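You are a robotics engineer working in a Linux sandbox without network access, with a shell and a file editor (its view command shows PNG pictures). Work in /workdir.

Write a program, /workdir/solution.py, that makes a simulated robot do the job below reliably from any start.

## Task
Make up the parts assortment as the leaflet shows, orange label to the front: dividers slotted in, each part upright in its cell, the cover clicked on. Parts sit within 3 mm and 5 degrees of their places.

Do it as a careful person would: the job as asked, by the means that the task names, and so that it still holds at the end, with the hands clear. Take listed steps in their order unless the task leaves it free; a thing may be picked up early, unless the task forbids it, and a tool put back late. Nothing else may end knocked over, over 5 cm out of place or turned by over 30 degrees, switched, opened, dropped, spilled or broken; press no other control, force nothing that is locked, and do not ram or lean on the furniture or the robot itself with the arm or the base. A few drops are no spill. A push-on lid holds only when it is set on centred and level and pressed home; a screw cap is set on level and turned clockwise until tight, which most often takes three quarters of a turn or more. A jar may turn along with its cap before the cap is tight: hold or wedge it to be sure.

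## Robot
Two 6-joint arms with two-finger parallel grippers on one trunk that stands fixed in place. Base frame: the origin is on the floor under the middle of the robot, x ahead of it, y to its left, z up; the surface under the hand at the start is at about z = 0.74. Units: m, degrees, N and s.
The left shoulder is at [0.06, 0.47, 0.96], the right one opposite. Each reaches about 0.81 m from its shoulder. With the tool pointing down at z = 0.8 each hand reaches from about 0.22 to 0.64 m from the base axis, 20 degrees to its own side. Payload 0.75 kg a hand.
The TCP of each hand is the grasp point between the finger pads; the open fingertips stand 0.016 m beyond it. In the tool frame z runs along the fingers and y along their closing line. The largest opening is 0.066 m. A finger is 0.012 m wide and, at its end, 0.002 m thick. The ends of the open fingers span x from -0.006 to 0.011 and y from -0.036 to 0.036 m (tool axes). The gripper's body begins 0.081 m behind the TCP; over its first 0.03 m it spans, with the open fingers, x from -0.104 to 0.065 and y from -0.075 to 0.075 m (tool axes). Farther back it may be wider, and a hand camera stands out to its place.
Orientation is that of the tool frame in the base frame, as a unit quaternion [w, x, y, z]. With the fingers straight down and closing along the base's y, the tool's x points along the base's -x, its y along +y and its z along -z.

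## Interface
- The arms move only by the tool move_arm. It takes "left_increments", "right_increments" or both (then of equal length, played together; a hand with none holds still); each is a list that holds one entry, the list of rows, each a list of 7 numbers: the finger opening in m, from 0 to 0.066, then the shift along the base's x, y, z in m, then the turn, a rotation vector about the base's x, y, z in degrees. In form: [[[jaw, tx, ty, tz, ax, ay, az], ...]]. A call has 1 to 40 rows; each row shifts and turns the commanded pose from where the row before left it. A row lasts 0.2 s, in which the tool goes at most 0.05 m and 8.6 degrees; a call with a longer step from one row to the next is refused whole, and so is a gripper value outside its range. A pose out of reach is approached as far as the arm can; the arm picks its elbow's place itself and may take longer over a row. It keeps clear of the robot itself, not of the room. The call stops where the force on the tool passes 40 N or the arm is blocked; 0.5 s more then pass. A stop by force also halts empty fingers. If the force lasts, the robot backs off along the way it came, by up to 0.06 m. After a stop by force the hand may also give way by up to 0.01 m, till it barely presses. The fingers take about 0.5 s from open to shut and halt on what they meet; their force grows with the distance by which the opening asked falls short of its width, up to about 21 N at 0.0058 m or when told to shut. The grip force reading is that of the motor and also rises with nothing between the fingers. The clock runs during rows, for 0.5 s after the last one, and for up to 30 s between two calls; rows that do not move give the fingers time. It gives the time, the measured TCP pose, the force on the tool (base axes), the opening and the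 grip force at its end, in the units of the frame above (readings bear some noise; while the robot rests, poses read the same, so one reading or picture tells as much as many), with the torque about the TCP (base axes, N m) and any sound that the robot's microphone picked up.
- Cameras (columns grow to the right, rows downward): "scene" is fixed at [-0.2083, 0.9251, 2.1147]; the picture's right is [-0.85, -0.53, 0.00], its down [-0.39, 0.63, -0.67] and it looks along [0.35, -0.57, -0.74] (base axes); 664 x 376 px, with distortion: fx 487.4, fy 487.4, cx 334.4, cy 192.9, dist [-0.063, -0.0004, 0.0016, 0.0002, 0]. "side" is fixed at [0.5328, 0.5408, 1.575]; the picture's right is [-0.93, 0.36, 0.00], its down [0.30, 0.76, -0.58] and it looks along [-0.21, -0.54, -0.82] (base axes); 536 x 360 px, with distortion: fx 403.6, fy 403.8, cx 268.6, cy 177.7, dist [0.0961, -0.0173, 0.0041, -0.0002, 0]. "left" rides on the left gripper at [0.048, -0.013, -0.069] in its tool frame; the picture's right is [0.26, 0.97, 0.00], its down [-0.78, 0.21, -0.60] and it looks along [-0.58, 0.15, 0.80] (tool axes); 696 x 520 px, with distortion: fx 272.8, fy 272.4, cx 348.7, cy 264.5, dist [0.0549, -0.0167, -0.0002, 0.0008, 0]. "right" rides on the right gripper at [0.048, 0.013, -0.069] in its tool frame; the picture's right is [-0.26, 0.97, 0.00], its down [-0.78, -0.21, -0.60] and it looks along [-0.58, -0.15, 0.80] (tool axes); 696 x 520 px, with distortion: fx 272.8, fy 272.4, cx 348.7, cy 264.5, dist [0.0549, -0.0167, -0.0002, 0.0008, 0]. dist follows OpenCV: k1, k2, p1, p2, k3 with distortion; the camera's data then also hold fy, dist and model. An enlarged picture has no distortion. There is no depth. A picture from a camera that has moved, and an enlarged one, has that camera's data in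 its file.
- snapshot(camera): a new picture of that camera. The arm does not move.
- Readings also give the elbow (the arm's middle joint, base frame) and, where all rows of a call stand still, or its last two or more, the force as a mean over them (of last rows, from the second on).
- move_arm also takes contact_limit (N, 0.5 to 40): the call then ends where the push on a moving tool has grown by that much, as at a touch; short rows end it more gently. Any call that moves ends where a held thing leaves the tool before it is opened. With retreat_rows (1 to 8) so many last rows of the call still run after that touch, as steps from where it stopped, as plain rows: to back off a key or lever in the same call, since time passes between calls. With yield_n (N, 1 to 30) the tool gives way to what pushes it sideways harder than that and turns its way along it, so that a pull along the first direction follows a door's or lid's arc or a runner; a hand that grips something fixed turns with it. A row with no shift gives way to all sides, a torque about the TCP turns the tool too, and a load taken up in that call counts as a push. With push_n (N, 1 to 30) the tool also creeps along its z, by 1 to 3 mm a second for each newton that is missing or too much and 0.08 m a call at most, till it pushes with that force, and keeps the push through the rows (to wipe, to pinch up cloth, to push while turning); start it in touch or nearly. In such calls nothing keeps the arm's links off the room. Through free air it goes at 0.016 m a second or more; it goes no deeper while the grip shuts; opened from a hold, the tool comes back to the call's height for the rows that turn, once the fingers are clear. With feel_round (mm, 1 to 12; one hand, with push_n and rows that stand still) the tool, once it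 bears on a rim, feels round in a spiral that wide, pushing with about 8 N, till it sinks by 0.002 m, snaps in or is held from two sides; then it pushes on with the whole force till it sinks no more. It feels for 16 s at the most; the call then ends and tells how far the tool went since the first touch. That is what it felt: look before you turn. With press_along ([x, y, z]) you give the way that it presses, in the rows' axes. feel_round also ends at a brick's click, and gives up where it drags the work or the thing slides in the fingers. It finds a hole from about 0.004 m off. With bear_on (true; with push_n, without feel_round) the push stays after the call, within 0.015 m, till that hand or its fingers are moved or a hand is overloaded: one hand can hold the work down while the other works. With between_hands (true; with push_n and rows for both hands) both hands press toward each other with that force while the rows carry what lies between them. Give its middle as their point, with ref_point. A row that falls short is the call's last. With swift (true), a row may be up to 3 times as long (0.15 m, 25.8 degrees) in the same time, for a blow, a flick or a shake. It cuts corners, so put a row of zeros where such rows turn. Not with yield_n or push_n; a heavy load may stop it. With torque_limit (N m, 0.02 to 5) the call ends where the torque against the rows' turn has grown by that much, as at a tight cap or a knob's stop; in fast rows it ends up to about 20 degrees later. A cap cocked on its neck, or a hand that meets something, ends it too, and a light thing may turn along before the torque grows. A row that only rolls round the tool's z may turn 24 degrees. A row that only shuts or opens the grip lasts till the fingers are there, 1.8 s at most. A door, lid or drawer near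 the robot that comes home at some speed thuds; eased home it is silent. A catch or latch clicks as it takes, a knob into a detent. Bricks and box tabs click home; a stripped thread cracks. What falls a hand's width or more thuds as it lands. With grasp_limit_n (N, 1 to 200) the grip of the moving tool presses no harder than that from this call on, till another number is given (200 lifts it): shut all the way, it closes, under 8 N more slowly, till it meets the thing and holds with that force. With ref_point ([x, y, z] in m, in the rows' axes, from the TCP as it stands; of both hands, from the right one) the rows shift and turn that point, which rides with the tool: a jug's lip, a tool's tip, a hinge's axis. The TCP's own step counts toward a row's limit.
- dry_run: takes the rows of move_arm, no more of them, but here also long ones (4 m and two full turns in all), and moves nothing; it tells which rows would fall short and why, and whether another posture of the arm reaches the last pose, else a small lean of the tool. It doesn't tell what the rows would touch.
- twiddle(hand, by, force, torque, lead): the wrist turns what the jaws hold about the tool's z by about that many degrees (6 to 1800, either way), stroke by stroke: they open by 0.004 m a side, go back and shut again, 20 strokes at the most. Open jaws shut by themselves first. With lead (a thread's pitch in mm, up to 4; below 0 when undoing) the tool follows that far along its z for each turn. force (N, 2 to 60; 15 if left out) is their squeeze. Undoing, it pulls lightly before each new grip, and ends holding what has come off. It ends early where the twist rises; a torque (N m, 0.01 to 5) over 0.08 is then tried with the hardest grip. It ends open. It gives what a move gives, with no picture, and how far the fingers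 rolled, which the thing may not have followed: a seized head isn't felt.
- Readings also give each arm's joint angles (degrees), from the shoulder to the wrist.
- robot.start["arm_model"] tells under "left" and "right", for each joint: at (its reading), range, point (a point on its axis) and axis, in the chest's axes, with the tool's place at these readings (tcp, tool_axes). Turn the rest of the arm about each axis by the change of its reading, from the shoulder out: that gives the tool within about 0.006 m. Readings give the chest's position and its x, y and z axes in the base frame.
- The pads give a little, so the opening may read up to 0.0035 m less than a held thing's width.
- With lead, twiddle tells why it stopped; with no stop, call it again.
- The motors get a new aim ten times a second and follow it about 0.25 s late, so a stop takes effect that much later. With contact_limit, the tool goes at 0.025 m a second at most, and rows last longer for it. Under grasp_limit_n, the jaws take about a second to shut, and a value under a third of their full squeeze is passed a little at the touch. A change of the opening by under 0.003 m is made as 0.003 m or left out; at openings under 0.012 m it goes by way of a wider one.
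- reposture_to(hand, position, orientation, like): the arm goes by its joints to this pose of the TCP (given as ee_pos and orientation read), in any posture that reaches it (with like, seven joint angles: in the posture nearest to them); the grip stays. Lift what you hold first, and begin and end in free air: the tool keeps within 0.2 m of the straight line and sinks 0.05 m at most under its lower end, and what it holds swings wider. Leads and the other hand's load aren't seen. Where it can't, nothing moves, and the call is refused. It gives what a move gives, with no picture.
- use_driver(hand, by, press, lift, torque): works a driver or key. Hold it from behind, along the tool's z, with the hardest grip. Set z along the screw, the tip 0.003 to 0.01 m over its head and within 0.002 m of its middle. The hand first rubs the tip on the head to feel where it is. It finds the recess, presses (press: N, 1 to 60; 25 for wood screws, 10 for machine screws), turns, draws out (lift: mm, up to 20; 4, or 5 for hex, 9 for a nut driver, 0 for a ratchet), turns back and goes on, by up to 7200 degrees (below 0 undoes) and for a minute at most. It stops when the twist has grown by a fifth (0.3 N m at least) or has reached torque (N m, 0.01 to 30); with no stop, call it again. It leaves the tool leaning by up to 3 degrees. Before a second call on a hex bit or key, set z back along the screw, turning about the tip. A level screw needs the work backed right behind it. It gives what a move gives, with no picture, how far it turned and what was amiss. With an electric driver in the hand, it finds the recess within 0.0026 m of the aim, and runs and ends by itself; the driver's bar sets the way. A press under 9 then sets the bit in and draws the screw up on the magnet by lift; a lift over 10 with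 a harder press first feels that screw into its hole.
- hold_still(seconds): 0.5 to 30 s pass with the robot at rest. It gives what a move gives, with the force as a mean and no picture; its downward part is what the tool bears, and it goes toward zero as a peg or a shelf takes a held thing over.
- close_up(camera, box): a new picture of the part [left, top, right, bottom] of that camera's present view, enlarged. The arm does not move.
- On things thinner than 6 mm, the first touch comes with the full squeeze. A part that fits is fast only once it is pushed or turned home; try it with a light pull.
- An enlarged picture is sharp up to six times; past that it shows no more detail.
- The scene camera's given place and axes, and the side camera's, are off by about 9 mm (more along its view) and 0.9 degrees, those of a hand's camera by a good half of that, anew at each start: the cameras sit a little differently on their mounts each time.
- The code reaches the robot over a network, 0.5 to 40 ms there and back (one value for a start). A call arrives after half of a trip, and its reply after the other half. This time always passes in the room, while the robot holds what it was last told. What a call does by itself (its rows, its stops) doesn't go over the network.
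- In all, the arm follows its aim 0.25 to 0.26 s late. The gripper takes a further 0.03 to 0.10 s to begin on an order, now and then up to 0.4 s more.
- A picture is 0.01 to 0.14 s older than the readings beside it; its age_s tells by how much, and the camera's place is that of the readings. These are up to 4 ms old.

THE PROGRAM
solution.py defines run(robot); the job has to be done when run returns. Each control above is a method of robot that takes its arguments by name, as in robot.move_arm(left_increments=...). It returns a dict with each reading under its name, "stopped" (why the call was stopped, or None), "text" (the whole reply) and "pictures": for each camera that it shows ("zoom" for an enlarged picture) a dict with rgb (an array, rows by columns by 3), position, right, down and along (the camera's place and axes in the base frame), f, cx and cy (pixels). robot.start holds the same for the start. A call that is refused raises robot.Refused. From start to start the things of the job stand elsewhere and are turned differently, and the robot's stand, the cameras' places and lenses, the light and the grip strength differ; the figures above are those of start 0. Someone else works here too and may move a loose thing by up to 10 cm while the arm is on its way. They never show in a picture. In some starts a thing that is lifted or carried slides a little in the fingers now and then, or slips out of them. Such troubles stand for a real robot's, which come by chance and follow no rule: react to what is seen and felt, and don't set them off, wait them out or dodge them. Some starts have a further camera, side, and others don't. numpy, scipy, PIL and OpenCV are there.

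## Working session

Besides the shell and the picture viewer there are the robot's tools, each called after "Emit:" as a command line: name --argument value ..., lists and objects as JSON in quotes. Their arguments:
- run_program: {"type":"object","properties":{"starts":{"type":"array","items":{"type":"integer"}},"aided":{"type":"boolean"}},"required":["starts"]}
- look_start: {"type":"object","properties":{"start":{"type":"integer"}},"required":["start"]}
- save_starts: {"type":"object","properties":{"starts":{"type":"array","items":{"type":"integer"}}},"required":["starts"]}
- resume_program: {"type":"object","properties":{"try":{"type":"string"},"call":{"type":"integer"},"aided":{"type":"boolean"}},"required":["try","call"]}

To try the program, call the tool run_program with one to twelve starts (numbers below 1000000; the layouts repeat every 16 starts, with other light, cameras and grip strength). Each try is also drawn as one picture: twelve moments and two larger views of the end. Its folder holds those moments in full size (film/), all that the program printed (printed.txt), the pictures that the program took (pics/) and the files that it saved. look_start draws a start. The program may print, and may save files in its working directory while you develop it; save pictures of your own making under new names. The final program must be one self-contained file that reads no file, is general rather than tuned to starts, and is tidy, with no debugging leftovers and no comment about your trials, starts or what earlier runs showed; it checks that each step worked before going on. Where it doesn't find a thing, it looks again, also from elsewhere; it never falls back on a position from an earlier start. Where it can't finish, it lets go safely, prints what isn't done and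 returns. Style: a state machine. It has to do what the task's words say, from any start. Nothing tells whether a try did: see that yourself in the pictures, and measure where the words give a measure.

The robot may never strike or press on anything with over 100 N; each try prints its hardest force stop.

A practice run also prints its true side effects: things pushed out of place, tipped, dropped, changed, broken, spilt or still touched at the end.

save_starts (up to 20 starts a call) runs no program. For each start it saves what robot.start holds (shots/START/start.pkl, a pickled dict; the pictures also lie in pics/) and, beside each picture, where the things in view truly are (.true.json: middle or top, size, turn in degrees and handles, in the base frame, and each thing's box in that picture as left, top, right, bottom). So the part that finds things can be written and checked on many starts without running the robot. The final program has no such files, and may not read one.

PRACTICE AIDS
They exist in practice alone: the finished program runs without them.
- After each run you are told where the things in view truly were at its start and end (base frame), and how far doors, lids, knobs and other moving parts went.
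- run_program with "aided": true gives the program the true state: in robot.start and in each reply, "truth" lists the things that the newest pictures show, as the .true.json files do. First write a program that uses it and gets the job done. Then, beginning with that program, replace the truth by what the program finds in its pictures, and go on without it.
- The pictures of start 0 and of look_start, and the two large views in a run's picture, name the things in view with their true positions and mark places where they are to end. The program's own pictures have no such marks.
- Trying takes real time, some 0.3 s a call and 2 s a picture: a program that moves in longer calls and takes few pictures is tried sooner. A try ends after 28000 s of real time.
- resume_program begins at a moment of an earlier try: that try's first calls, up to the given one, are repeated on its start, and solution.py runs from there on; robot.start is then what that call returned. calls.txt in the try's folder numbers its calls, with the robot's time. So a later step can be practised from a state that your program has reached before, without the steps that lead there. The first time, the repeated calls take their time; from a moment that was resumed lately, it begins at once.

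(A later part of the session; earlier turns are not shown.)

```bash
cd /workdir; cat src/40_arm.py src/50_hand.py
```

```text
# ------------------------------------------------------------------------------------------------ arm

UPPER_ARM, FOREARM, HAND = np.array([0.06, 0.0, 0.3]), 0.3, 0.2
JOINT_AXES = (2, 1, 1, 0, 1, 0)
JOINT_LOW, JOINT_HIGH = np.array([-124, -64, 24, -114, 15, -169]), np.array([124, 70, 169, 114, 122, 169])
TOOL_ON_WRIST = pose((HAND, 0, 0), turn(1, 90))
OPEN = 0.066


class Chain:
    """The kinematics of one arm: waist, shoulder, elbow, forearm roll, wrist pitch and wrist roll."""

    def __init__(self, shoulder):
        self.shoulder = np.array(shoulder, float)

    def frames(self, joints):
        links = (self.shoulder, (0, 0, 0), UPPER_ARM, (FOREARM, 0, 0), (0, 0, 0), (0, 0, 0))
        frames = [np.eye(4)]
        for link, axis, angle in zip(links, JOINT_AXES, joints - (0, 0, 90, 0, 0, 0)):
            frames.append(frames[-1] @ pose(link, turn(axis, angle)))
        return frames[1:]

    def forward(self, joints):
        return self.frames(joints)[-1] @ TOOL_ON_WRIST

    def solve(self, tool):
        """The joints for a tool pose or an array of them, elbow up; a pose too far away gives a straight elbow."""
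        hand = tool @ inverse(TOOL_ON_WRIST)
        x, y, z = np.moveaxis(hand[..., :3, 3] - self.shoulder, -1, 0)
        upper, kink = np.linalg.norm(UPPER_ARM), np.arctan2(UPPER_ARM[0], UPPER_ARM[2])
        bend = np.arccos(np.clip((x * x + y * y + z * z - upper ** 2 - FOREARM ** 2) / (2 * upper * FOREARM), -1, 1))
        lean = np.arctan2(np.hypot(x, y), z) - np.arctan2(FOREARM * np.sin(bend), upper + FOREARM * np.cos(bend))
        arm = np.degrees(np.stack([np.arctan2(y, x), lean - kink, bend + kink], axis=-1))
        forearm = Rotation.from_euler("ZY", (arm @ [[1, 0], [0, 1], [0, 1]] - (0, 90)).reshape(-1, 2), degrees=True)
        M = forearm.inv().as_matrix().reshape(hand[..., :3, :3].shape) @ hand[..., :3, :3]
        wrist = [np.arctan2(M[..., 1, 0], -M[..., 2, 0]), np.arccos(np.clip(M[..., 0, 0], -1, 1)),
                 np.arctan2(M[..., 0, 1], M[..., 0, 2])]
        return np.concatenate([arm, np.degrees(np.stack(wrist, axis=-1))], axis=-1)


class Drive:
    """Moves one arm's joints to wanted readings, making up for their sag and friction."""

    def __init__(self, robot, side):
        self.robot, self.side, self.reply = robot, side, robot.start
        self.chain = Chain((0.06, 0.47 if side == "left" else -0.47, 0.96))
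        self.sag = np.array([0.0, -1.1, -0.45, 0.0, -0.2, 0.0])
        self.play = np.array([0.27, 0.75, 0.4, 0.2, 0.2, 0.2])
        self.way, self.jaw, self.snapped = np.zeros(6), OPEN, False
        self.reply = robot.reposture_to(hand=side, position=self.read("ee_pos"), orientation=self.read("orientation"),
                                        like=self.read("joint angles"))
        self.command = self.tool_reading(robot.start)

    def read(self, name):
        return self.reply[f"{self.side}_{name}"]

    def tool_reading(self, reply):
        w, x, y, z = reply[self.side + "_orientation"]
        return pose(reply[self.side + "_ee_pos"], Rotation.from_quat([x, y, z, w]).as_matrix())

    @property
    def joints(self):
        return self.chain.solve(self.tool_reading(self.reply))

    def send(self, commands, **options):
        """Plays commanded poses as rows. Returns why they were cut short, or None."""
        rows = []
        for command in commands:
            step = twist_between(self.command, command)
            step[3:] = np.degrees(step[3:])
            count = int(max(np.linalg.norm(step[:3]) / 0.048, np.linalg.norm(step[3:]) / 8.4)) + 1
            rows += [[float(self.jaw), *(step / count).tolist()]] * count
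            self.command = command
        for first in range(0, len(rows), 40):
            self.reply = self.robot.move_arm(**{self.side + "_increments": [rows[first:first + 40]]}, **options)
            self.snapped |= "heard: snap" in self.reply["text"]
            stopped = self.reply["stopped"] or ("out of reach" if "out of reach" in self.reply["text"] else None)
            if stopped:
                self.command = self.tool_reading(self.reply)
                return stopped
        return None

    def follow(self, path, free=True, **options):
        """Leads the joints through a path. In free air the lag that is left teaches sag and play."""
        start = self.joints
        last, aim, active, commands = start.copy(), self.chain.solve(self.command), np.zeros(6, bool), []
        for joints in path:
            moving = np.abs(joints - last) > (0.04, 0.04, 0.06, 0.15, 0.15, 0.12)
            self.way[moving], last[moving] = np.sign(joints - last)[moving], joints[moving]
            active |= moving
            aim = np.where(active, joints + self.sag + self.way * self.play, aim)
            commands.append(self.chain.forward(aim))
        if free:
            commands += [commands[-1]] * 2 + [self.chain.forward(aim - 0.8 * active * self.way * self.play * (1, 1, 1, 0, 0, 0))]
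        stopped = self.send(commands, **options)
        if free and not stopped:
            miss = np.clip(path[-1] - self.joints, -1.5, 1.5) * active
            self.sag += 0.45 * miss
            self.play[:3] += 0.06 * (miss * self.way)[:3]
        return stopped

    def relax(self):
        """Takes the push off the joints where they stand."""
        return self.send([self.chain.forward(self.joints + self.sag)] * 2)

    def set_jaw(self, opening, rows=2, **options):
        self.jaw = float(np.clip(opening, 0.0, OPEN))
        return self.send([self.command] * rows, **options)


# ----------------------------------------------------------------------------------------------- hand

ERRORS = 15  # six joint offsets, the shift of the arm's foot and the twist of the camera on its mount


class Hand(Drive):
    """An arm with its gripper and camera, in true poses: the readings corrected by the calibrated errors."""

    def __init__(self, robot, side):
        super().__init__(robot, side)
        self.lens = robot.start["pictures"][side]
        self.drawn_mount = inverse(self.tool_reading(robot.start)) @ View(self.lens).camera
        self.errors = np.zeros(ERRORS)
        self.load, self.hold, self.span = None, None, 0  # the thing in the fingers, its pose in the tool frame, its width

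    @property
    def mount(self):
        return moved(self.drawn_mount, self.errors[9:])

    def tool_at(self, joints):
        return shifted(self.chain.forward(joints + np.degrees(self.errors[:6])), self.errors[6:9])

    def joints_for(self, tool):
        return self.chain.solve(shifted(tool, -self.errors[6:9])) - np.degrees(self.errors[:6])

    @property
    def tool(self):
        return self.tool_at(self.joints)

    @property
    def width(self):
        return self.read("grip_width")

    @property
    def inward(self):
        """The level direction from the tool to the shoulder. A hand that is blocked from below gives way against it."""
        return unit((self.chain.shoulder - self.tool[:3, 3]) * (1, 1, 0))

    @property
    def fingers(self):
        return Shape(finger_solids(self.width)), self.tool

    def bearing(self, point):
        """The direction of a point from the shoulder."""
        x, y, _ = point - self.chain.shoulder
        return np.degrees(np.arctan2(y, x))

    def margin(self, tools):
        """Degrees by which the joints stay within their comfortable ranges at these poses."""
        joints = self.joints_for(tools)
        return np.minimum(joints - JOINT_LOW, JOINT_HIGH - joints).min(axis=-1)

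    def effort(self, tools, least=0.3):
        """How awkward it is to reach these poses from above; infinite where it can't be done."""
        margin = np.minimum(self.margin(tools), self.margin(lifted(tools, 0.07)))
        tight = (np.maximum(18 - margin, 0) / 9) ** 2 + 2 * np.maximum(2.5 - margin, 0)
        twisted = np.sum((self.joints_for(tools)[..., 3::2] / (130, 170)) ** 2, axis=-1)
        return np.where((margin > least) & (tools[..., 2, 2] < -0.47), tight + twisted, np.inf)

    def error_twists(self, joints, origin):
        """How each of the errors displaces a thing that the camera sees at origin."""
        frames, tool = self.chain.frames(joints + np.degrees(self.errors[:6])), self.tool_at(joints)
        axes = np.array([F[:3, k] for F, k in zip(frames, JOINT_AXES)] + list(tool[:3, :3].T))
        pivots = np.array([F[:3, 3] + self.errors[6:9] for F in frames] + [(tool @ self.mount)[:3, 3]] * 3)
        turns = np.c_[np.cross(axes, origin - pivots), axes].T
        return np.c_[turns[:, :6], np.eye(6, 3), np.eye(6, 3) @ tool[:3, :3], turns[:, 6:]]

    def line(self, *goals, step=0.02, **options):
        """Moves along straight lines through the goals."""
        path, start = [], self.tool
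        for goal in goals:
            twist = twist_between(start, goal)
            count = int(max(np.linalg.norm(twist[:3]) / step, np.linalg.norm(twist[3:]) / (5 * step))) + 1
            path += [self.joints_for(moved(start, twist * k / count)) for k in range(1, count + 1)]
            start = goal
        stopped = self.follow(path, **options)
        if self.load:
            self.load.T = self.tool @ self.hold
        return stopped

    def travel(self, goal, height):
        """Rises to the height, swings over by the joints and sinks to the goal."""
        start = self.tool
        above = [lifted(T, max(0.0, height - T[2, 3])) for T in (start, goal)]
        first, last = (self.chain.solve(T) for T in above)
        count = int(np.max(np.abs(last - first) / (3.5, 3.5, 5, 7, 7, 7))) + 1
        swing = [self.chain.forward(first + (last - first) * k / count) for k in range(1, count)]
        swing = [lifted(T, max(0.0, height - T[2, 3])) for T in swing]
        return self.line(above[0], *swing, above[1], goal, step=0.036)

    def wiggle(self, goal, degrees, rows):
        """Moves slowly to the goal while the wrist circles, which works a thing into a close fit."""
        start, wrist = self.tool, pose((0, 0, HAND))
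        circle = [pose(rotation=rotation_matrix(turn(2, 72 * k) @ (degrees, 0, 0))) for k in range(1, rows)] + [pose()]
        return self.line(*(blend(start, goal, (k + 1) / rows) @ inverse(wrist) @ T @ wrist for k, T in enumerate(circle)), free=False)

    def settle(self, goal, good, tries=6):
        """Goes to the goal again and again until the miss, a twist, is good."""
        for _ in range(tries):
            if good(twist_between(self.tool, goal)):
                return True
            if self.line(goal):
                return False
        return good(twist_between(self.tool, goal))

    def trim(self, goal, within, tries=24):
        """Brings the load's foot to the goal. The wrist makes the small level corrections: it lands closer than the arm."""
        for attempt in range(tries):
            miss, joints = twist_between(self.tool @ self.hold, goal), self.joints
            level = abs(miss[2]) < 0.0017 and np.linalg.norm(miss[3:5]) < 0.022
            if level and np.linalg.norm(miss[:2]) + 0.01 * abs(miss[5]) < within * (1 + attempt / tries):
                return True
            J = self.error_twists(joints, self.load.T[:3, 3])[(0, 1, 5), 3:6]
            turns = np.degrees(np.linalg.lstsq(J, miss[[0, 1, 5]], rcond=None)[0])
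            by_wrist = level and np.abs(turns).max() < 1.3
            if self.line(self.tool_at(joints + np.r_[0, 0, 0, turns]) if by_wrist else goal @ inverse(self.hold)):
                break
        return False

    def facing(self, target, away, yaw, pitch, above=15):
        """The tool pose that shows the target from so far away, so many degrees above the picture's middle."""
        camera = pose(rotation=tool_axes(yaw, pitch)) @ self.mount
        ray = camera[:3, :3] @ turn(0, above) @ UP
        return pose(np.asarray(target) - away * ray - camera[:3, 3], tool_axes(yaw, pitch))

    def picture(self, points=None):
        """A new view, enlarged round the points if they are given."""
        if points is None:
            picture = self.robot.snapshot(camera=self.side)["pictures"][self.side]
        else:
            picture = self.robot.close_up(camera=self.side, box=self.box_round(points))["pictures"]["zoom"]
        view = View(picture)
        view.joints = self.chain.solve(view.camera @ inverse(self.drawn_mount))
        return self.placed(view)

    def finger_picture(self):
        """An enlarged view of the open fingers, all in one black, so that only their outline shows."""
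        view = self.picture(apply(self.tool, [(0, 0.05, 0.016), (0, -0.05, 0.016)]))
        view.tones[..., 0] = np.maximum(view.tones[..., 0], np.percentile(view.tones[..., 0], 60) - 0.7)
        return view

    def placed(self, view):
        """Gives a view its camera's true pose and the fingers that hide part of it."""
        tool = self.tool_at(view.joints)
        view.camera, view.fingers = tool @ self.mount, (Shape(finger_solids(self.width)), tool)
        return view

    def box_round(self, points):
        local = apply(inverse(self.tool @ self.mount), points)
        flat = local[:, :2] / np.maximum(local[:, 2:], 0.01)
        square = np.minimum(np.sum(flat ** 2, axis=1, keepdims=True), 2.0)
        flat *= 1 + self.lens["dist"][0] * square + self.lens["dist"][1] * square ** 2
        size = np.array(self.lens["rgb"].shape[1::-1])
        pixels = np.clip(flat * self.lens["f"] + (self.lens["cx"], self.lens["cy"]), 0, size)
        span = size * np.clip(np.max(np.ptp(pixels, axis=0) / size) * 1.1, 1 / 6, 1)
        corner = np.clip((pixels.min(axis=0) + pixels.max(axis=0) - span) / 2, 0, size - span)
        return [int(value) for value in (*corner, *(corner + span))]


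class Calibration:
    """Joint offsets and camera mounts of both hands, from sightings of the resting case and of the fingers.

    The unknowns are the errors of each hand, then x, y and yaw of each place that the case has had.
    """
    PRIOR = np.r_[np.radians([0.8, 0.8, 0.8, 2.8, 2.8, 2.8]), 0.008, 0.008, 0.003, 0.006, 0.005, 0.007, np.radians([0.5] * 3)]
    LOOSE = spread(shift=0.0004, tilt=0.1)

    def __init__(self, hands):
        self.hands, self.places, self.sightings = hands, [], []
        self.covariance = np.diag(np.tile(self.PRIOR, len(hands)) ** 2)

    def jacobian(self, hand, view, place, origin):
        J, first = np.zeros((6, len(self.covariance))), ERRORS * self.hands.index(hand)
        J[:, first:first + ERRORS] = hand.error_twists(view.joints, origin)
        if place is None:
            J[:, first:first + 9] = 0
        else:
            J[(0, 1, 5), ERRORS * len(self.hands) + 3 * place + np.arange(3)] = -1
        return J

    def expected(self, hand, view, place):
        return hand.tool_at(view.joints) if place is None else self.places[place]

    def new_place(self, T):
        """Notes roughly where the case stands from now on."""
        self.places.append(standing(T[0, 3], T[1, 3], yaw_of(T)))
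        self.covariance = block_diag(self.covariance, np.diag([0.01, 0.01, 0.06]) ** 2)

    def measure(self, hand, views, place):
        """Fits the case at one of its places, or the fingers for None."""
        views = [hand.placed(view) for view in views]
        guess = self.expected(hand, views[0], place)
        J = self.jacobian(hand, views[0], place, guess[:3, 3])
        shape, others = (views[0].fingers[0], []) if place is None else (CASE, [views[0].fingers])
        fit = Fit(views, shape, guess, 1.5 * J @ self.covariance @ J.T + self.LOOSE, others, 0.85 if others else 0.97)
        return dict(hand=hand, views=views, place=place, score=fit.score, seen=inverse(views[0].camera) @ fit.T,
                    weight=np.linalg.solve(np.eye(6) + fit.weight @ self.LOOSE, fit.weight))

    def add(self, hand, views, place, least):
        sighting = self.measure(hand, views, place)
        if sighting["score"] >= least:
            self.sightings.append(sighting)
            self.solve()
        return sighting["score"] >= least

    def revise(self):
        """Measures all sightings again with what is known by now."""
        again = [self.measure(old["hand"], old["views"], old["place"]) for old in self.sightings]
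        self.sightings = [max(pair, key=lambda sighting: sighting["score"]) for pair in zip(again, self.sightings)]
        self.solve()

    def solve(self):
        count = ERRORS * len(self.hands)
        prior = 1 / np.r_[np.tile(self.PRIOR, len(self.hands)), np.ones(3 * len(self.places))] ** 2
        for tolerance in (1e6, 1e4, 100, 20, 12, 12):
            errors = np.r_[np.concatenate([hand.errors for hand in self.hands]), np.zeros(3 * len(self.places))]
            normal, pull = np.diag(prior), -prior * errors
            for s in self.sightings:
                hand, view = s["hand"], s["views"][0]
                seen = hand.tool_at(view.joints) @ hand.mount @ s["seen"]
                miss = twist_between(seen, self.expected(hand, view, s["place"]))
                J = self.jacobian(hand, view, s["place"], seen[:3, 3])
                weight = s["weight"] / (1 + miss @ s["weight"] @ miss / tolerance)
                normal, pull = normal + J.T @ weight @ J, pull + J.T @ weight @ miss
            self.covariance = np.linalg.inv(normal)
            step = self.covariance @ pull
            for hand, change in zip(self.hands, step[:count].reshape(-1, ERRORS)):
                hand.errors += change
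            self.places = [moved(T, np.r_[x, y, 0, 0, 0, a]) for T, (x, y, a) in zip(self.places, step[count:].reshape(-1, 3))]
```

```bash
cd /workdir; cat src/60_bench.py src/70_eyes.py
```

```text
# ---------------------------------------------------------------------------------------------- bench

Plan = collections.namedtuple("Plan", "cost hand thing grip width goal")
FRONT = -90  # the case's yaw with its label towards the robot
WORST = 30  # the cost of the most awkward plan that is still tried


class Bench:
    """What is known of the table and the things on it, and the planning of grips and ways."""

    def __init__(self, hands):
        self.hands, self.steps, self.case = hands, leaflet(), empty_case()
        self.stand, self.cover = Thing("stand", "stand", STAND, 360), self.steps[-1]
        self.things = [self.case, self.stand] + self.steps
        self.edge = None
        for thing, groove in zip(self.steps, GROOVES):
            thing.T, thing.base = self.stand.T @ groove, self.stand

    @property
    def free_hands(self):
        return [hand for hand in self.hands if not hand.load]

    @property
    def todo(self):
        return [thing for thing in self.steps if not thing.seated]

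    def known(self, *but):
        return [thing for thing in self.things if thing.found and thing not in but]

    def resting_on(self, base):
        return [thing for thing in self.things if thing.base is base]

    def relocate(self, thing, T):
        """Notes a new pose of a thing, and of all that rests on it."""
        for load in self.resting_on(thing):
            load.T, load.found = T @ inverse(thing.T) @ load.T, True
        thing.T, thing.found = T, True

    def seat(self, thing, like):
        """The thing's place in the case, turned as much like this pose as it may be."""
        return min(self.case.T @ thing.seat @ thing.turns, key=lambda T: abs(wrap(yaw_of(T) - yaw_of(like))))

    def in_cell(self, thing):
        """Whether a part stands upright in its own cell, about as it should."""
        miss = twist_between(thing.T, self.seat(thing, thing.T))
        return thing.base is self.case and not thing.upset and np.linalg.norm(miss[:3]) < 0.012 and np.linalg.norm(miss[3:]) < 0.22

    def astray(self):
        """The parts that have fallen over, or into the case before their turn."""
        return [thing for thing in self.todo if thing.kind == "part" and (
            thing.upset or thing.base and thing is not self.todo[0] and not self.in_cell(thing))]

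    def over_case(self, point):
        return np.all(np.abs(apply(inverse(self.case.T), point)[:2]) < CASE.high[:2] + 0.005)

    def assembly(self, base, kinds=("divider",), but=None):
        """One shape for a thing and those of these kinds that rest on it, and the list of them all."""
        loads = [thing for thing in self.resting_on(base) if thing.kind in kinds and thing is not but]
        solids = [solid for load in loads for solid in placed_solids(load.solids, inverse(base.T) @ load.T)]
        return Shape(base.solids + solids) if loads else base.shape, [base] + loads

    def others(self, *but):
        """All that can hide something in a picture."""
        return [(thing.opaque, thing.T) for thing in self.known(*but)] + [hand.fingers for hand in self.hands] + [(DECK, pose())]

    def cloud(self, *but):
        return np.concatenate([apply(thing.T, thing.shape.cloud) for thing in self.known(*but)])

    def top(self, thing):
        return apply(thing.T, thing.shape.points)[:, 2].max()

    def height_between(self, A, B, reach, *but):
        """The top of the highest thing within reach of the way from A to B."""
        way = np.linspace(A[:2, 3], B[:2, 3], 20)
        floor = DECK.high[2] + 0.015 if way[:, 0].min() < DECK.high[0] + reach - 0.05 else TABLE_Z
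        return max([floor] + [self.top(thing) for thing in self.known(*but)
                                if np.linalg.norm(way - thing.middle[:2], axis=1).min() < reach + thing.shape.radius])

    @staticmethod
    def gap(tool, opening, cloud):
        """How far the gripper stays from the cloud, the robot's own deck and, but for its fingertips, the table."""
        gripper = gripper_shape(round(min(opening, OPEN), 3))
        near = cloud[np.abs(cloud - tool[:3, 3]).max(axis=1) < 0.16]
        x, _, z = apply(tool, gripper.points).T
        above = z - TABLE_Z + np.where(gripper.points[:, 2] > 0, 0.004, -0.005)
        return min(above.min(), np.maximum(x - DECK.high[0], z - DECK.high[2]).min() - 0.012, gripper.clearance(apply(inverse(tool), near)).min(initial=1.0))

    def crowding(self, tool, opening, cloud, least=0.001):
        """What it costs that the gripper comes near to things; infinite if it leaves less than the least gap."""
        gap = self.gap(tool, opening, cloud)
        return (max(0.009 - gap, 0) / 0.005) ** 2 if gap > least else np.inf

    def opening(self, tool, thing, width):
        """The opening that leaves the fingers as much room to the thing between them as to the things round them."""
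        cloud = self.cloud(thing)
        return width + max(np.arange(0.007, 0.0215, 0.002), key=lambda play: min(play / 2, self.gap(tool, width + play, cloud) + 0.001))

    def plan(self, thing, goal, start=None, turning=True):
        """The best hand and grip for taking a thing from its place to the goal, or None."""
        start, cloud, best = thing.T if start is None else start, self.cloud(thing), None
        cloud = cloud[np.min([np.linalg.norm(cloud - T[:3, 3], axis=1) for T in (start, goal)], axis=0) < 0.2]
        grips, widths, grip_costs = thing.grips_at(start)
        goals, known = goal @ thing.turns[:None if turning else 1], {}

        def crowding(tool, opening):
            key = (opening, *(tool[:3].round(4).ravel() + 0.0))
            if key not in known:
                known[key] = self.crowding(tool, opening, cloud)
            return known[key]

        for hand in self.free_hands:
            takes, puts = start @ grips, goals[:, None] @ grips
            costs = hand.effort(takes) + hand.effort(puts) + grip_costs
            for turned, grip in zip(*np.unravel_index(np.argsort(costs, axis=None), costs.shape)):
                cost, width = costs[turned, grip], widths[grip]
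                if cost >= (best.cost if best else WORST):
                    break
                cost += max(crowding(takes[grip], width + play) for play in (0.01, 0.005, 0)[:1 + 2 * thing.upset])
                cost += crowding(puts[turned, grip], width + 0.006) if np.isfinite(cost) else 0
                if cost < (best.cost if best else WORST):
                    best = Plan(cost, hand, thing, grips[grip], width, goals[turned])
        return best

    def plan_shift(self, thing):
        """A plan for shifting a part within its cell, by the grip that set it there if that is still free."""
        goal = self.seat(thing, thing.T)
        last = thing.placing and thing.placing._replace(goal=goal)
        gap = self.gap(thing.T @ last.grip, last.width + 0.009, self.cloud(thing)) if last else 0
        return last if gap > 0.002 else self.plan(thing, goal, turning=False) or (last if gap > 0 else None)

    def plan_held(self, hand, goal):
        """The best way to turn the thing in a hand for setting it down at the goal, or None."""
        thing, goals, cloud = hand.load, goal @ hand.load.turns, self.cloud(hand.load)
        tools = goals @ inverse(hand.hold)
        costs = [effort + self.crowding(tool, hand.span + 0.006, cloud, least=-0.0015) if np.isfinite(effort) else np.inf
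                 for tool, effort in zip(tools, hand.effort(tools, least=0))]
        return Plan(min(costs), hand, thing, inverse(hand.hold), hand.span, goals[np.argmin(costs)]) if np.isfinite(min(costs)) else None

    def plan_down(self, hand):
        """The best way to set the thing in a hand down on a free spot, upright if it can be; or None."""
        for lying, spot in itertools.product((False, True), self.free_spots(hand.load, hand)[:120]):
            plans = [self.plan_held(hand, T) for T in hand.load.rests(spot, lying)]
            if any(plans):
                return min(filter(None, plans), key=lambda plan: plan.cost)
        return None

    def free_spots(self, thing, hand, avoid=()):
        """Free places on the table, away from the poses of the case in `avoid`, the handiest for a hand first."""
        cloud = cKDTree(np.concatenate([self.cloud(thing)[:, :2]] + [apply(T, CASE.cloud[::8])[:, :2] for T in avoid]))
        spots = np.array(list(itertools.product(np.arange(self.edge + 0.06, 0.58, 0.02), np.arange(-0.46, 0.47, 0.02))))
        room = cloud.query(spots)[0] - thing.shape.radius
        reach = np.linalg.norm(spots - hand.chain.shoulder[:2], axis=1)
        costs = np.abs(reach - 0.4) / 0.1 + np.maximum(0.05 - room, 0) / 0.015 + np.linalg.norm(spots - thing.middle[:2], axis=1) / 0.4
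        return [spots[k] for k in np.argsort(costs) if room[k] > 0.02]

    def plan_aside(self, thing, avoid=(), then=None, lying=False):
        """The best plan for setting a thing down on a free spot, from where it can go on to the pose `then`.

        A part that is laid down `lying` is laid so that it can be stood up from there.
        """
        plans, takes = [], thing.T @ thing.grips_at(thing.T)[0]
        hands = [hand for hand in self.free_hands if np.isfinite(hand.effort(takes)).any()]
        spots = (spot for spot in self.free_spots(thing, self.hands[thing.kind == "cover"], avoid)
                 if any(np.isfinite(hand.effort(standing(*spot) @ thing.grips)).any() for hand in hands))
        for spot in itertools.islice(spots, 20 if self.plan(thing, thing.T, turning=False) else 0):
            goal = standing(*spot) if lying else then
            for first in filter(None, (self.plan(thing, T) for T in thing.rests(spot, lying))):
                second = first._replace(cost=0) if goal is None else self.plan(thing, goal, start=first.goal)
                plans += [first._replace(cost=first.cost + second.cost)] if second else []
            if plans and (min(plan.cost for plan in plans) < 2.5 or len(plans) > 12):
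                break
        return min(plans, key=lambda plan: plan.cost, default=None)

    def strain(self, case, things):
        """How hard it is to put each of the things into the case at this pose, with the hand that is next to it."""
        costs = []
        for thing in things:
            hand = self.hands[0] if thing.kind == "part" else min(self.hands, key=lambda hand: abs(hand.chain.shoulder[1] - thing.T[1, 3]))
            costs.append(min(8.0, np.min(hand.effort(case @ thing.seat @ thing.grips) + thing.costs)))
        return np.array(costs)

    def route(self, things):
        """The poses by which the case best slides to a place for working on the things, and the parts in its way."""
        start, load = self.case.T, self.resting_on(self.case)
        parts = [thing for thing in self.known(*load) if thing.kind == "part"]
        fixed = self.cloud(self.case, *parts, *load)[::3]
        points = np.concatenate([[thing.middle for thing in parts] + [np.zeros(3)], fixed[np.abs(fixed[:, 1]) < 0.35]])
        spin = wrap(FRONT - yaw_of(start))
        share = np.linspace(0, 1, 31)
        early, late = np.minimum(2 * share, 1), np.maximum(2 * share - 1, 0)
        routes = []
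        for x, y in itertools.product(max(self.edge + 0.095, 0.335) + np.arange(0, 0.09, 0.02), np.arange(-0.06, 0.09, 0.015)):
            strains = self.strain(standing(x, y, FRONT), things)
            for angle in (spin, spin - 360 * np.sign(spin))[:1 + (abs(spin) > 140)]:
                for slid, turned in ((share, share), (early, late), (late, early))[:1 + 2 * (abs(spin) > 15)]:
                    path = [standing(*(start[:2, 3] + a * ((x, y) - start[:2, 3])), yaw_of(start) + b * angle) for a, b in zip(slid, turned)]
                    gaps = np.array([np.linalg.norm(np.maximum(np.abs(apply(inverse(T), points)[:, :2]) - CASE.high[:2], 0), axis=1)
                                     for T in path])
                    blocked = gaps[1:].min(axis=0) < np.minimum(np.r_[[0.036] * len(parts), [0.012] * (len(points) - len(parts))], gaps[0] - 0.001)
                    blocked[:len(parts)] |= gaps[-1, :len(parts)] < 0.03
                    cost = 3 * strains[0] + strains.sum() + 2 * blocked[:len(parts)].sum() + abs(angle) / 90 + (slid is not share)
                    if not blocked[len(parts):].any():
                        routes.append((cost, path, list(itertools.compress(parts, blocked))))
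        return min(routes, key=lambda route: route[0], default=(0, None, None))[1:]

    def stroke(self, path):
        """The hand and grip that drag the case farthest along the path, and how far that is."""
        case, best = self.case, None
        load = self.resting_on(case)
        inside = np.concatenate([apply(thing.T, thing.shape.cloud) for thing in load] + [np.zeros((1, 3))])
        outside = self.cloud(case, *load)
        for hand in self.free_hands:
            tools = np.array(path)[:, None] @ case.grips
            efforts = hand.effort(tools)
            counts = np.cumprod(np.isfinite(efforts), axis=0).sum(axis=0)
            for grip in np.argsort(-counts):
                count = counts[grip]
                if count < 4 or best and -count / 4 > best[0].cost:
                    break
                cost = efforts[:count, grip].max() + 1.5 * case.costs[grip] + self.crowding(tools[0, grip], 0.012, inside) - count / 4
                cost += max(self.crowding(tool, 0.016, outside) for tool in tools[:count:3, grip]) if np.isfinite(cost) else 0
                if cost < (best[0].cost if best else np.inf):
                    best = Plan(cost, hand, case, case.grips[grip], case.widths[grip], path[count - 1]), path[:count]
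        return best or (None, None)


# ----------------------------------------------------------------------------------------------- eyes

WORK_AREA = (0.18, 0.82, -0.54, 0.58)
LOOKOUTS = [(0.29, 0.10, 1.0, -25), (0.28, 0.36, 1.0, -15), (0.5, 0.22, 0.98, -15), (0.42, 0.08, 0.94, -50),
            (0.52, 0.42, 0.95, -15), (0.36, 0.24, 0.93, 10), (0.33, 0.42, 0.92, -60)]
HOME = LOOKOUTS[1]
SIDES = [(0.3, 0), (0.25, -50), (0.18, -25), (0.17, 0), (0.2, 25), (0.27, 50), (0.33, -25), (0.33, 25)]  # to calibrate from


def lookout(hand, spot):
    """The tool pose for one of the lookouts, which are written for the left hand."""
    x, y, z, yaw = spot
    side = np.sign(hand.chain.shoulder[1])
    return pose((x, side * y, z), tool_axes(side * yaw, 0))


class Eyes:
    """Finds and measures things with the hand cameras, and keeps the bench up to date."""

    def __init__(self, bench):
        self.bench = bench

    def vantage(self, hand, target, away, yaw=None, above=15, least_pitch=0):
        """A pose from which the hand sees the target, looking towards yaw or else outward; None if out of reach."""
        yaw = hand.bearing(target) if yaw is None else yaw
        poses = (hand.facing(target, away, yaw, pitch, above) for pitch in range(least_pitch, 50, 3))
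        return next((T for T in poses if hand.margin(T) > 8 and T[2, 3] > TABLE_Z + 0.1), None)

    def best_vantage(self, target, away):
        """The hand that readily sees the target from steeply above, and its pose for that; None if there is none."""
        def trouble(choice):
            hand, T, back = choice
            return 10 * bool(hand.load) + distance(hand.tool, T) / 0.15 - tilt_of(T) / 10 + back / 0.02

        choices = [(hand, self.vantage(hand, target, away + back), back) for hand in self.bench.hands for back in (0, 0.01, 0.025, 0.05)]
        choices = [choice for choice in choices if choice[1] is not None]
        return min(choices, key=trouble)[:2] if choices else None

    def fit(self, view, thing, guess, doubt, but=None, more=()):
        shape, members = self.bench.assembly(thing, but=but)
        others = self.bench.others(*members)
        fit = Fit([view, *more], shape, guess, doubt, others)
        judge = shaded_likeness if thing.base is self.bench.case else likeness
        fit.colour, fit.visible = colour_match(view, shape, fit.T, others, judge)
        veiled = thing.kind == "case" and distance(self.bench.cover.T, guess) < 0.05
        least = 0.42 if veiled or thing.base is self.bench.case else {"divider": 0.45, "part": 0.5}.get(thing.kind, 0.55)
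        fit.good = fit.score > 0.68 or fit.score > least and fit.colour > 0.22 or thing.upset and fit.score > 0.35 and fit.colour > 0.45
        return fit

    def close_view(self, hand, thing, T, margin=0.012):
        return hand.picture(apply(T, block(*np.ravel([thing.opaque.low - margin, thing.opaque.high + margin], order="F"))))

    def measure(self, hand, thing, slide=0.004, spin=2.0, but=None, just_seen=False):
        """Measures a thing again near its known place. Returns whether it is there."""
        if thing.kind in ("case", "stand"):
            view = hand.picture()
        else:
            view = self.close_view(hand, thing, thing.T)
        guess, spin = thing.T, spin if thing.period else 0.03 * spin
        if thing.upset:
            doubt = spread_in(guess, [slide] * 3, (3, 3, spin))
        elif not thing.base:
            guess, doubt = standing(*guess[:2, 3], yaw_of(guess)), spread(0.002, 0.4, slide, spin)
        elif thing.kind == "divider" and thing.base is self.bench.case:
            doubt = spread_in(guess, (0.0004, 0.001, 0.0015), (1, 1, 0.4))
        else:
            doubt = spread(*((0.0003, 0.3) if thing.kind == "part" else (0.0008, 0.6)), slide, spin)
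        fit = self.fit(view, thing, guess, doubt, but)
        fit.good |= (just_seen or thing.faint) and fit.score > 0.3 and distance(guess, fit.T) < 2 * slide
        if fit.good:
            self.bench.relocate(thing, fit.T)
        return fit.good

    def look_at(self, hand, thing, just_seen=False, **doubts):
        """Measures what a thing rests on, and then the thing. What is not seen in its place counts as missing."""
        for target, options in [(thing.base, dict(but=thing))] * bool(thing.base) + [(thing, doubts)]:
            if not self.measure(hand, target, just_seen=just_seen, **options):
                target.found = False
                return False
        return True

    def side_view(self, helper):
        """The other hand's picture of the case, with its camera placed so that the case is where it is known to be."""
        case = self.bench.case
        view = self.close_view(helper, case, lifted(case.T, 0.015), margin=0.02)
        fit = self.fit(view, case, case.T, spread(0.003, 0.5))
        view.camera = case.T @ inverse(fit.T) @ view.camera
        return [view] if fit.good else []

    def measure_load(self, hand, side_views=()):
        """Measures how the thing lies in the fingers. Returns whether it is seen there."""
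        thing, tool = hand.load, hand.tool
        views = [*side_views, self.close_view(hand, thing, tool @ hand.hold)]

        def fit_round(turned, slip, swing):
            guess, lever = tool @ pose(PAD, turn(1, turned)) @ pose(-PAD) @ hand.hold, np.eye(6)
            lever[:3, 3:] = np.cross(np.eye(3), guess[:3, 3] - apply(tool, PAD)).T
            doubt = spread_in(tool, (slip, 0.0004, slip), (0.6, swing, swing if thing.kind == "part" else 0.6))
            return self.fit(views[0], thing, guess, lever @ doubt @ lever.T, more=views[1:])

        def evidence(fit):
            return (fit.score - 0.3) * fit.points

        fit = fit_round(0, 0.0015, 1.5)
        for turned in (0, 25, -25, 50, -50):
            if not turned or not fit.good:
                slipped = fit_round(turned, 0.006, 10)
                fit = slipped if slipped.good and evidence(slipped) > (1.3 if turned else 1.1) * evidence(fit) else fit
        fit.good |= fit.score > 0.35 and near(0.002, 0.002)(twist_between(tool @ hand.hold, fit.T))
        if fit.good:
            thing.T, hand.hold = fit.T, inverse(tool) @ fit.T
        return fit.good

    def hints(self, view, thing):
        """The likeliest poses of a thing by its colours, each with a score."""
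        shape = self.bench.assembly(thing, ("divider", "part"))[0]
        attitudes = [standing(0, 0, yaw) for yaw in range(0, thing.period or 1, 30 if thing.kind == "part" else 15)]
        solid, judge, power = (thing.opaque, haziness, 2) if thing.kind == "cover" else (shape, likeness, 0.5)
        found = [(score * colour_match(view, shape, T, [view.fingers], judge)[0] ** power, T)
                 for score, T in suggestions(view, solid, attitudes, WORK_AREA, most=8)]
        return sorted((pair for pair in found if pair[0] > 0.18), key=lambda pair: -pair[0])[:3]

    def scan(self, hand, view, things):
        """Looks for things that stand upright in the view that the hand has just taken."""
        hints = [(score + (thing.kind in ("case", "stand")), thing, T) for thing in things for score, T in self.hints(view, thing)]
        for _, thing, T in sorted(hints, key=lambda hint: -hint[0]):
            middle = apply(T, thing.shape.middle)
            taken = any(other.shape.clearance(apply(inverse(other.T), [np.r_[middle[:2], other.middle[2]]]))[0] < 0.008
                        or np.linalg.norm(other.middle - middle) < 0.8 * other.shape.radius
                        for other in self.bench.known(*self.bench.resting_on(thing)))
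            if not thing.found and not taken:
                self.confirm(hand, thing, T)

    def confirm(self, hand, thing, hint):
        """Takes a close look at a place where the thing's colours were seen."""
        view = self.close_view(hand, thing, hint, margin=0.025)
        yaws = {"part": range(0, thing.period or 1, 30), "case": (0, 90)}.get(thing.kind, (0,))
        doubt = spread(0.002, 0.4, 0.005 if thing.kind == "part" else 0.008, 10 if thing.kind == "part" else 6)
        fit = max((self.fit(view, thing, hint @ standing(0, 0, yaw, 0), doubt) for yaw in yaws), key=lambda fit: fit.score)
        least = {"part": (0.55, 0.38), "cover": (0.68, 0.55)}.get(thing.kind, (0.62, 0.38))
        if fit.visible > (0.15 if thing.kind == "cover" else 0.55) and fit.score > least[0] and fit.score * fit.colour > least[1] and (
                thing.kind != "cover" or distance(fit.T, hint) < 0.016):
            turns = fit.T @ thing.turns if thing.kind == "case" else [fit.T]
            self.bench.relocate(thing, min(turns, key=lambda T: abs(wrap(yaw_of(T) - yaw_of(thing.T)))))
            thing.upset = False

    def strays(self, view, thing):
        """Points where the thing's colours are seen in place of the expected ones, the likeliest first."""
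        x, y = np.arange(self.bench.edge, WORK_AREA[1], 0.004), np.arange(*WORK_AREA[2:], 0.004)
        points = np.stack(np.meshgrid(x, y, TABLE_Z + 0.028), axis=-1)[:, :, 0]
        pixels = view.pixels(points)
        shown = view.shows(pixels) & (view.sample(pixels, view.hidden) == 0)
        tones, odd, bare, score = view.sample(pixels, view.tints), np.zeros(shown.shape), np.zeros(shown.shape), 0
        _, colour, owner = trace(self.bench.others(), view.eye, view.rays(pixels[shown]))
        odd[shown], bare[shown] = 1 - np.where(owner < 0, blueness(tones[shown]), likeness(tones[shown], opponent(colour))), owner < 0
        surface, colours = thing.shape.from_above(turn(1, 60), 0.002)
        colours, counts = np.unique(colours[np.isfinite(surface[..., 2])], axis=0, return_counts=True)
        for colour, share in zip(colours, counts / counts.sum()):
            own = np.maximum(likeness(tones, opponent(colour)), likeness(tones, opponent(0.55 * colour)))
            score += share * np.tanh(ndimage.gaussian_filter(odd * own, 3) / share)
        ring = np.pad(np.zeros((17, 17)), 4, constant_values=1)
        score *= np.clip(1.4 - 1.8 * cv2.filter2D(odd * bare, -1, ring / ring.sum()), 0, 1)
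        peaks = (score == ndimage.maximum_filter(score, 11)) & (score > 0.3)
        nearness = 1 / (1 + np.sum((points[peaks] - thing.middle) ** 2, axis=-1) / 0.2 ** 2)
        return points[peaks][np.argsort(-score[peaks] * nearness)][:3]

    def lying_fit(self, view, thing, point):
        """The best fit of a part that may lie any way round the point, on the table or in the case."""
        floors = (FLOOR, RIM) if self.bench.over_case(point) else (0,)
        fits, ray = [], unit(point - view.eye)
        for tilts in ((0, 90), (30, 60, 125, 180)):
            for tilt, floor in itertools.product(tilts, floors):
                doubt = spread(0.002, 0.4, 0.005, 10) if not tilt else spread(0.006 if tilt % 90 else 0.003, 10, 0.005)
                for rotation in thing.attitudes(tilt) if floor < RIM or not tilt % 90 else ():
                    height = apply(resting(thing.shape, rotation, 0, 0, TABLE_Z + floor), thing.shape.middle)[2]
                    guess = resting(thing.shape, rotation, *(point + ray * (height - point[2]) / ray[2])[:2], TABLE_Z + floor)
                    fit = self.fit(view, thing, guess, doubt)
                    fits.append((fit.score * fit.colour ** 0.5 * {0: 1.2, 90: 1.1}.get(tilt, 1), fit))
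            best = max(fits, key=lambda pair: pair[0])[1]
            if best.score > 0.75:
                break
        return best

    def identify(self, hand, thing, point):
        """Takes a close look at a point where a fallen part may be."""
        fit = self.lying_fit(hand.picture(point + block(-0.045, 0.045, -0.045, 0.045, -0.03, 0.03)), thing, point)
        mirrors = (thing.shape.colours == MIRROR).all(axis=1).any()  # such parts show few edges
        if fit.score > (0.38 if mirrors else 0.56) and fit.colour > 0.43 and fit.visible > 0.4:
            self.note_fallen(thing, fit.T)

    def find_dropped_cover(self, hand):
        """Looks for the cover below where it left the fingers, where it may lean on the case."""
        cover = self.bench.cover
        guesses = [standing(*cover.T[:2, 3], yaw_of(cover.T), TABLE_Z + z) for z in (0, LEDGE, RIM + 0.015)]
        view = self.close_view(hand, cover, guesses[1], margin=0.04)
        fit = max((self.fit(view, cover, guess, spread(0.008, tilt, 0.015, 8)) for guess in guesses for tilt in (2, 8)), key=lambda fit: fit.score)
        if fit.score > 0.65:
            self.note_fallen(cover, fit.T)

    def note_fallen(self, thing, T):
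        self.bench.relocate(thing, T)
        thing.base = self.bench.case if self.bench.over_case(thing.middle) else None
        thing.upset = tilt_of(T) > 3 or not thing.base and T[2, 3] > TABLE_Z + 0.008

    def note_table_edge(self, view):
        """Notes the nearest x at which the table is seen."""
        x = np.arange(0.12, 0.5, 0.004)
        pixels = view.pixels(np.stack(np.meshgrid(x, np.arange(-0.2, 0.2, 0.01), TABLE_Z), axis=-1)[:, :, 0])
        blue = blueness(view.sample(pixels, view.tints)) * view.shows(pixels) * (view.sample(pixels, view.hidden) == 0)
        edge = x[np.argmax(np.r_[blue.mean(axis=0)[:-1] > 0.4, True])]
        self.bench.edge = min(edge, self.bench.edge or edge)

    def label_shows(self, hand, case):
        """Whether the label is seen where it would be with the case at this pose; None if that is hidden."""
        view = hand.picture(apply(case, LABEL.points))
        others = self.bench.others()
        T = case @ pose((0, -0.0005, 0))
        match, visible = colour_match(view, LABEL, T, others, lambda tones, _: np.clip(tones[:, 1] / 0.2 - 0.5, 0, 1))
        return None if visible < 0.4 or 0.15 < match < 0.35 else match > 0.25
```

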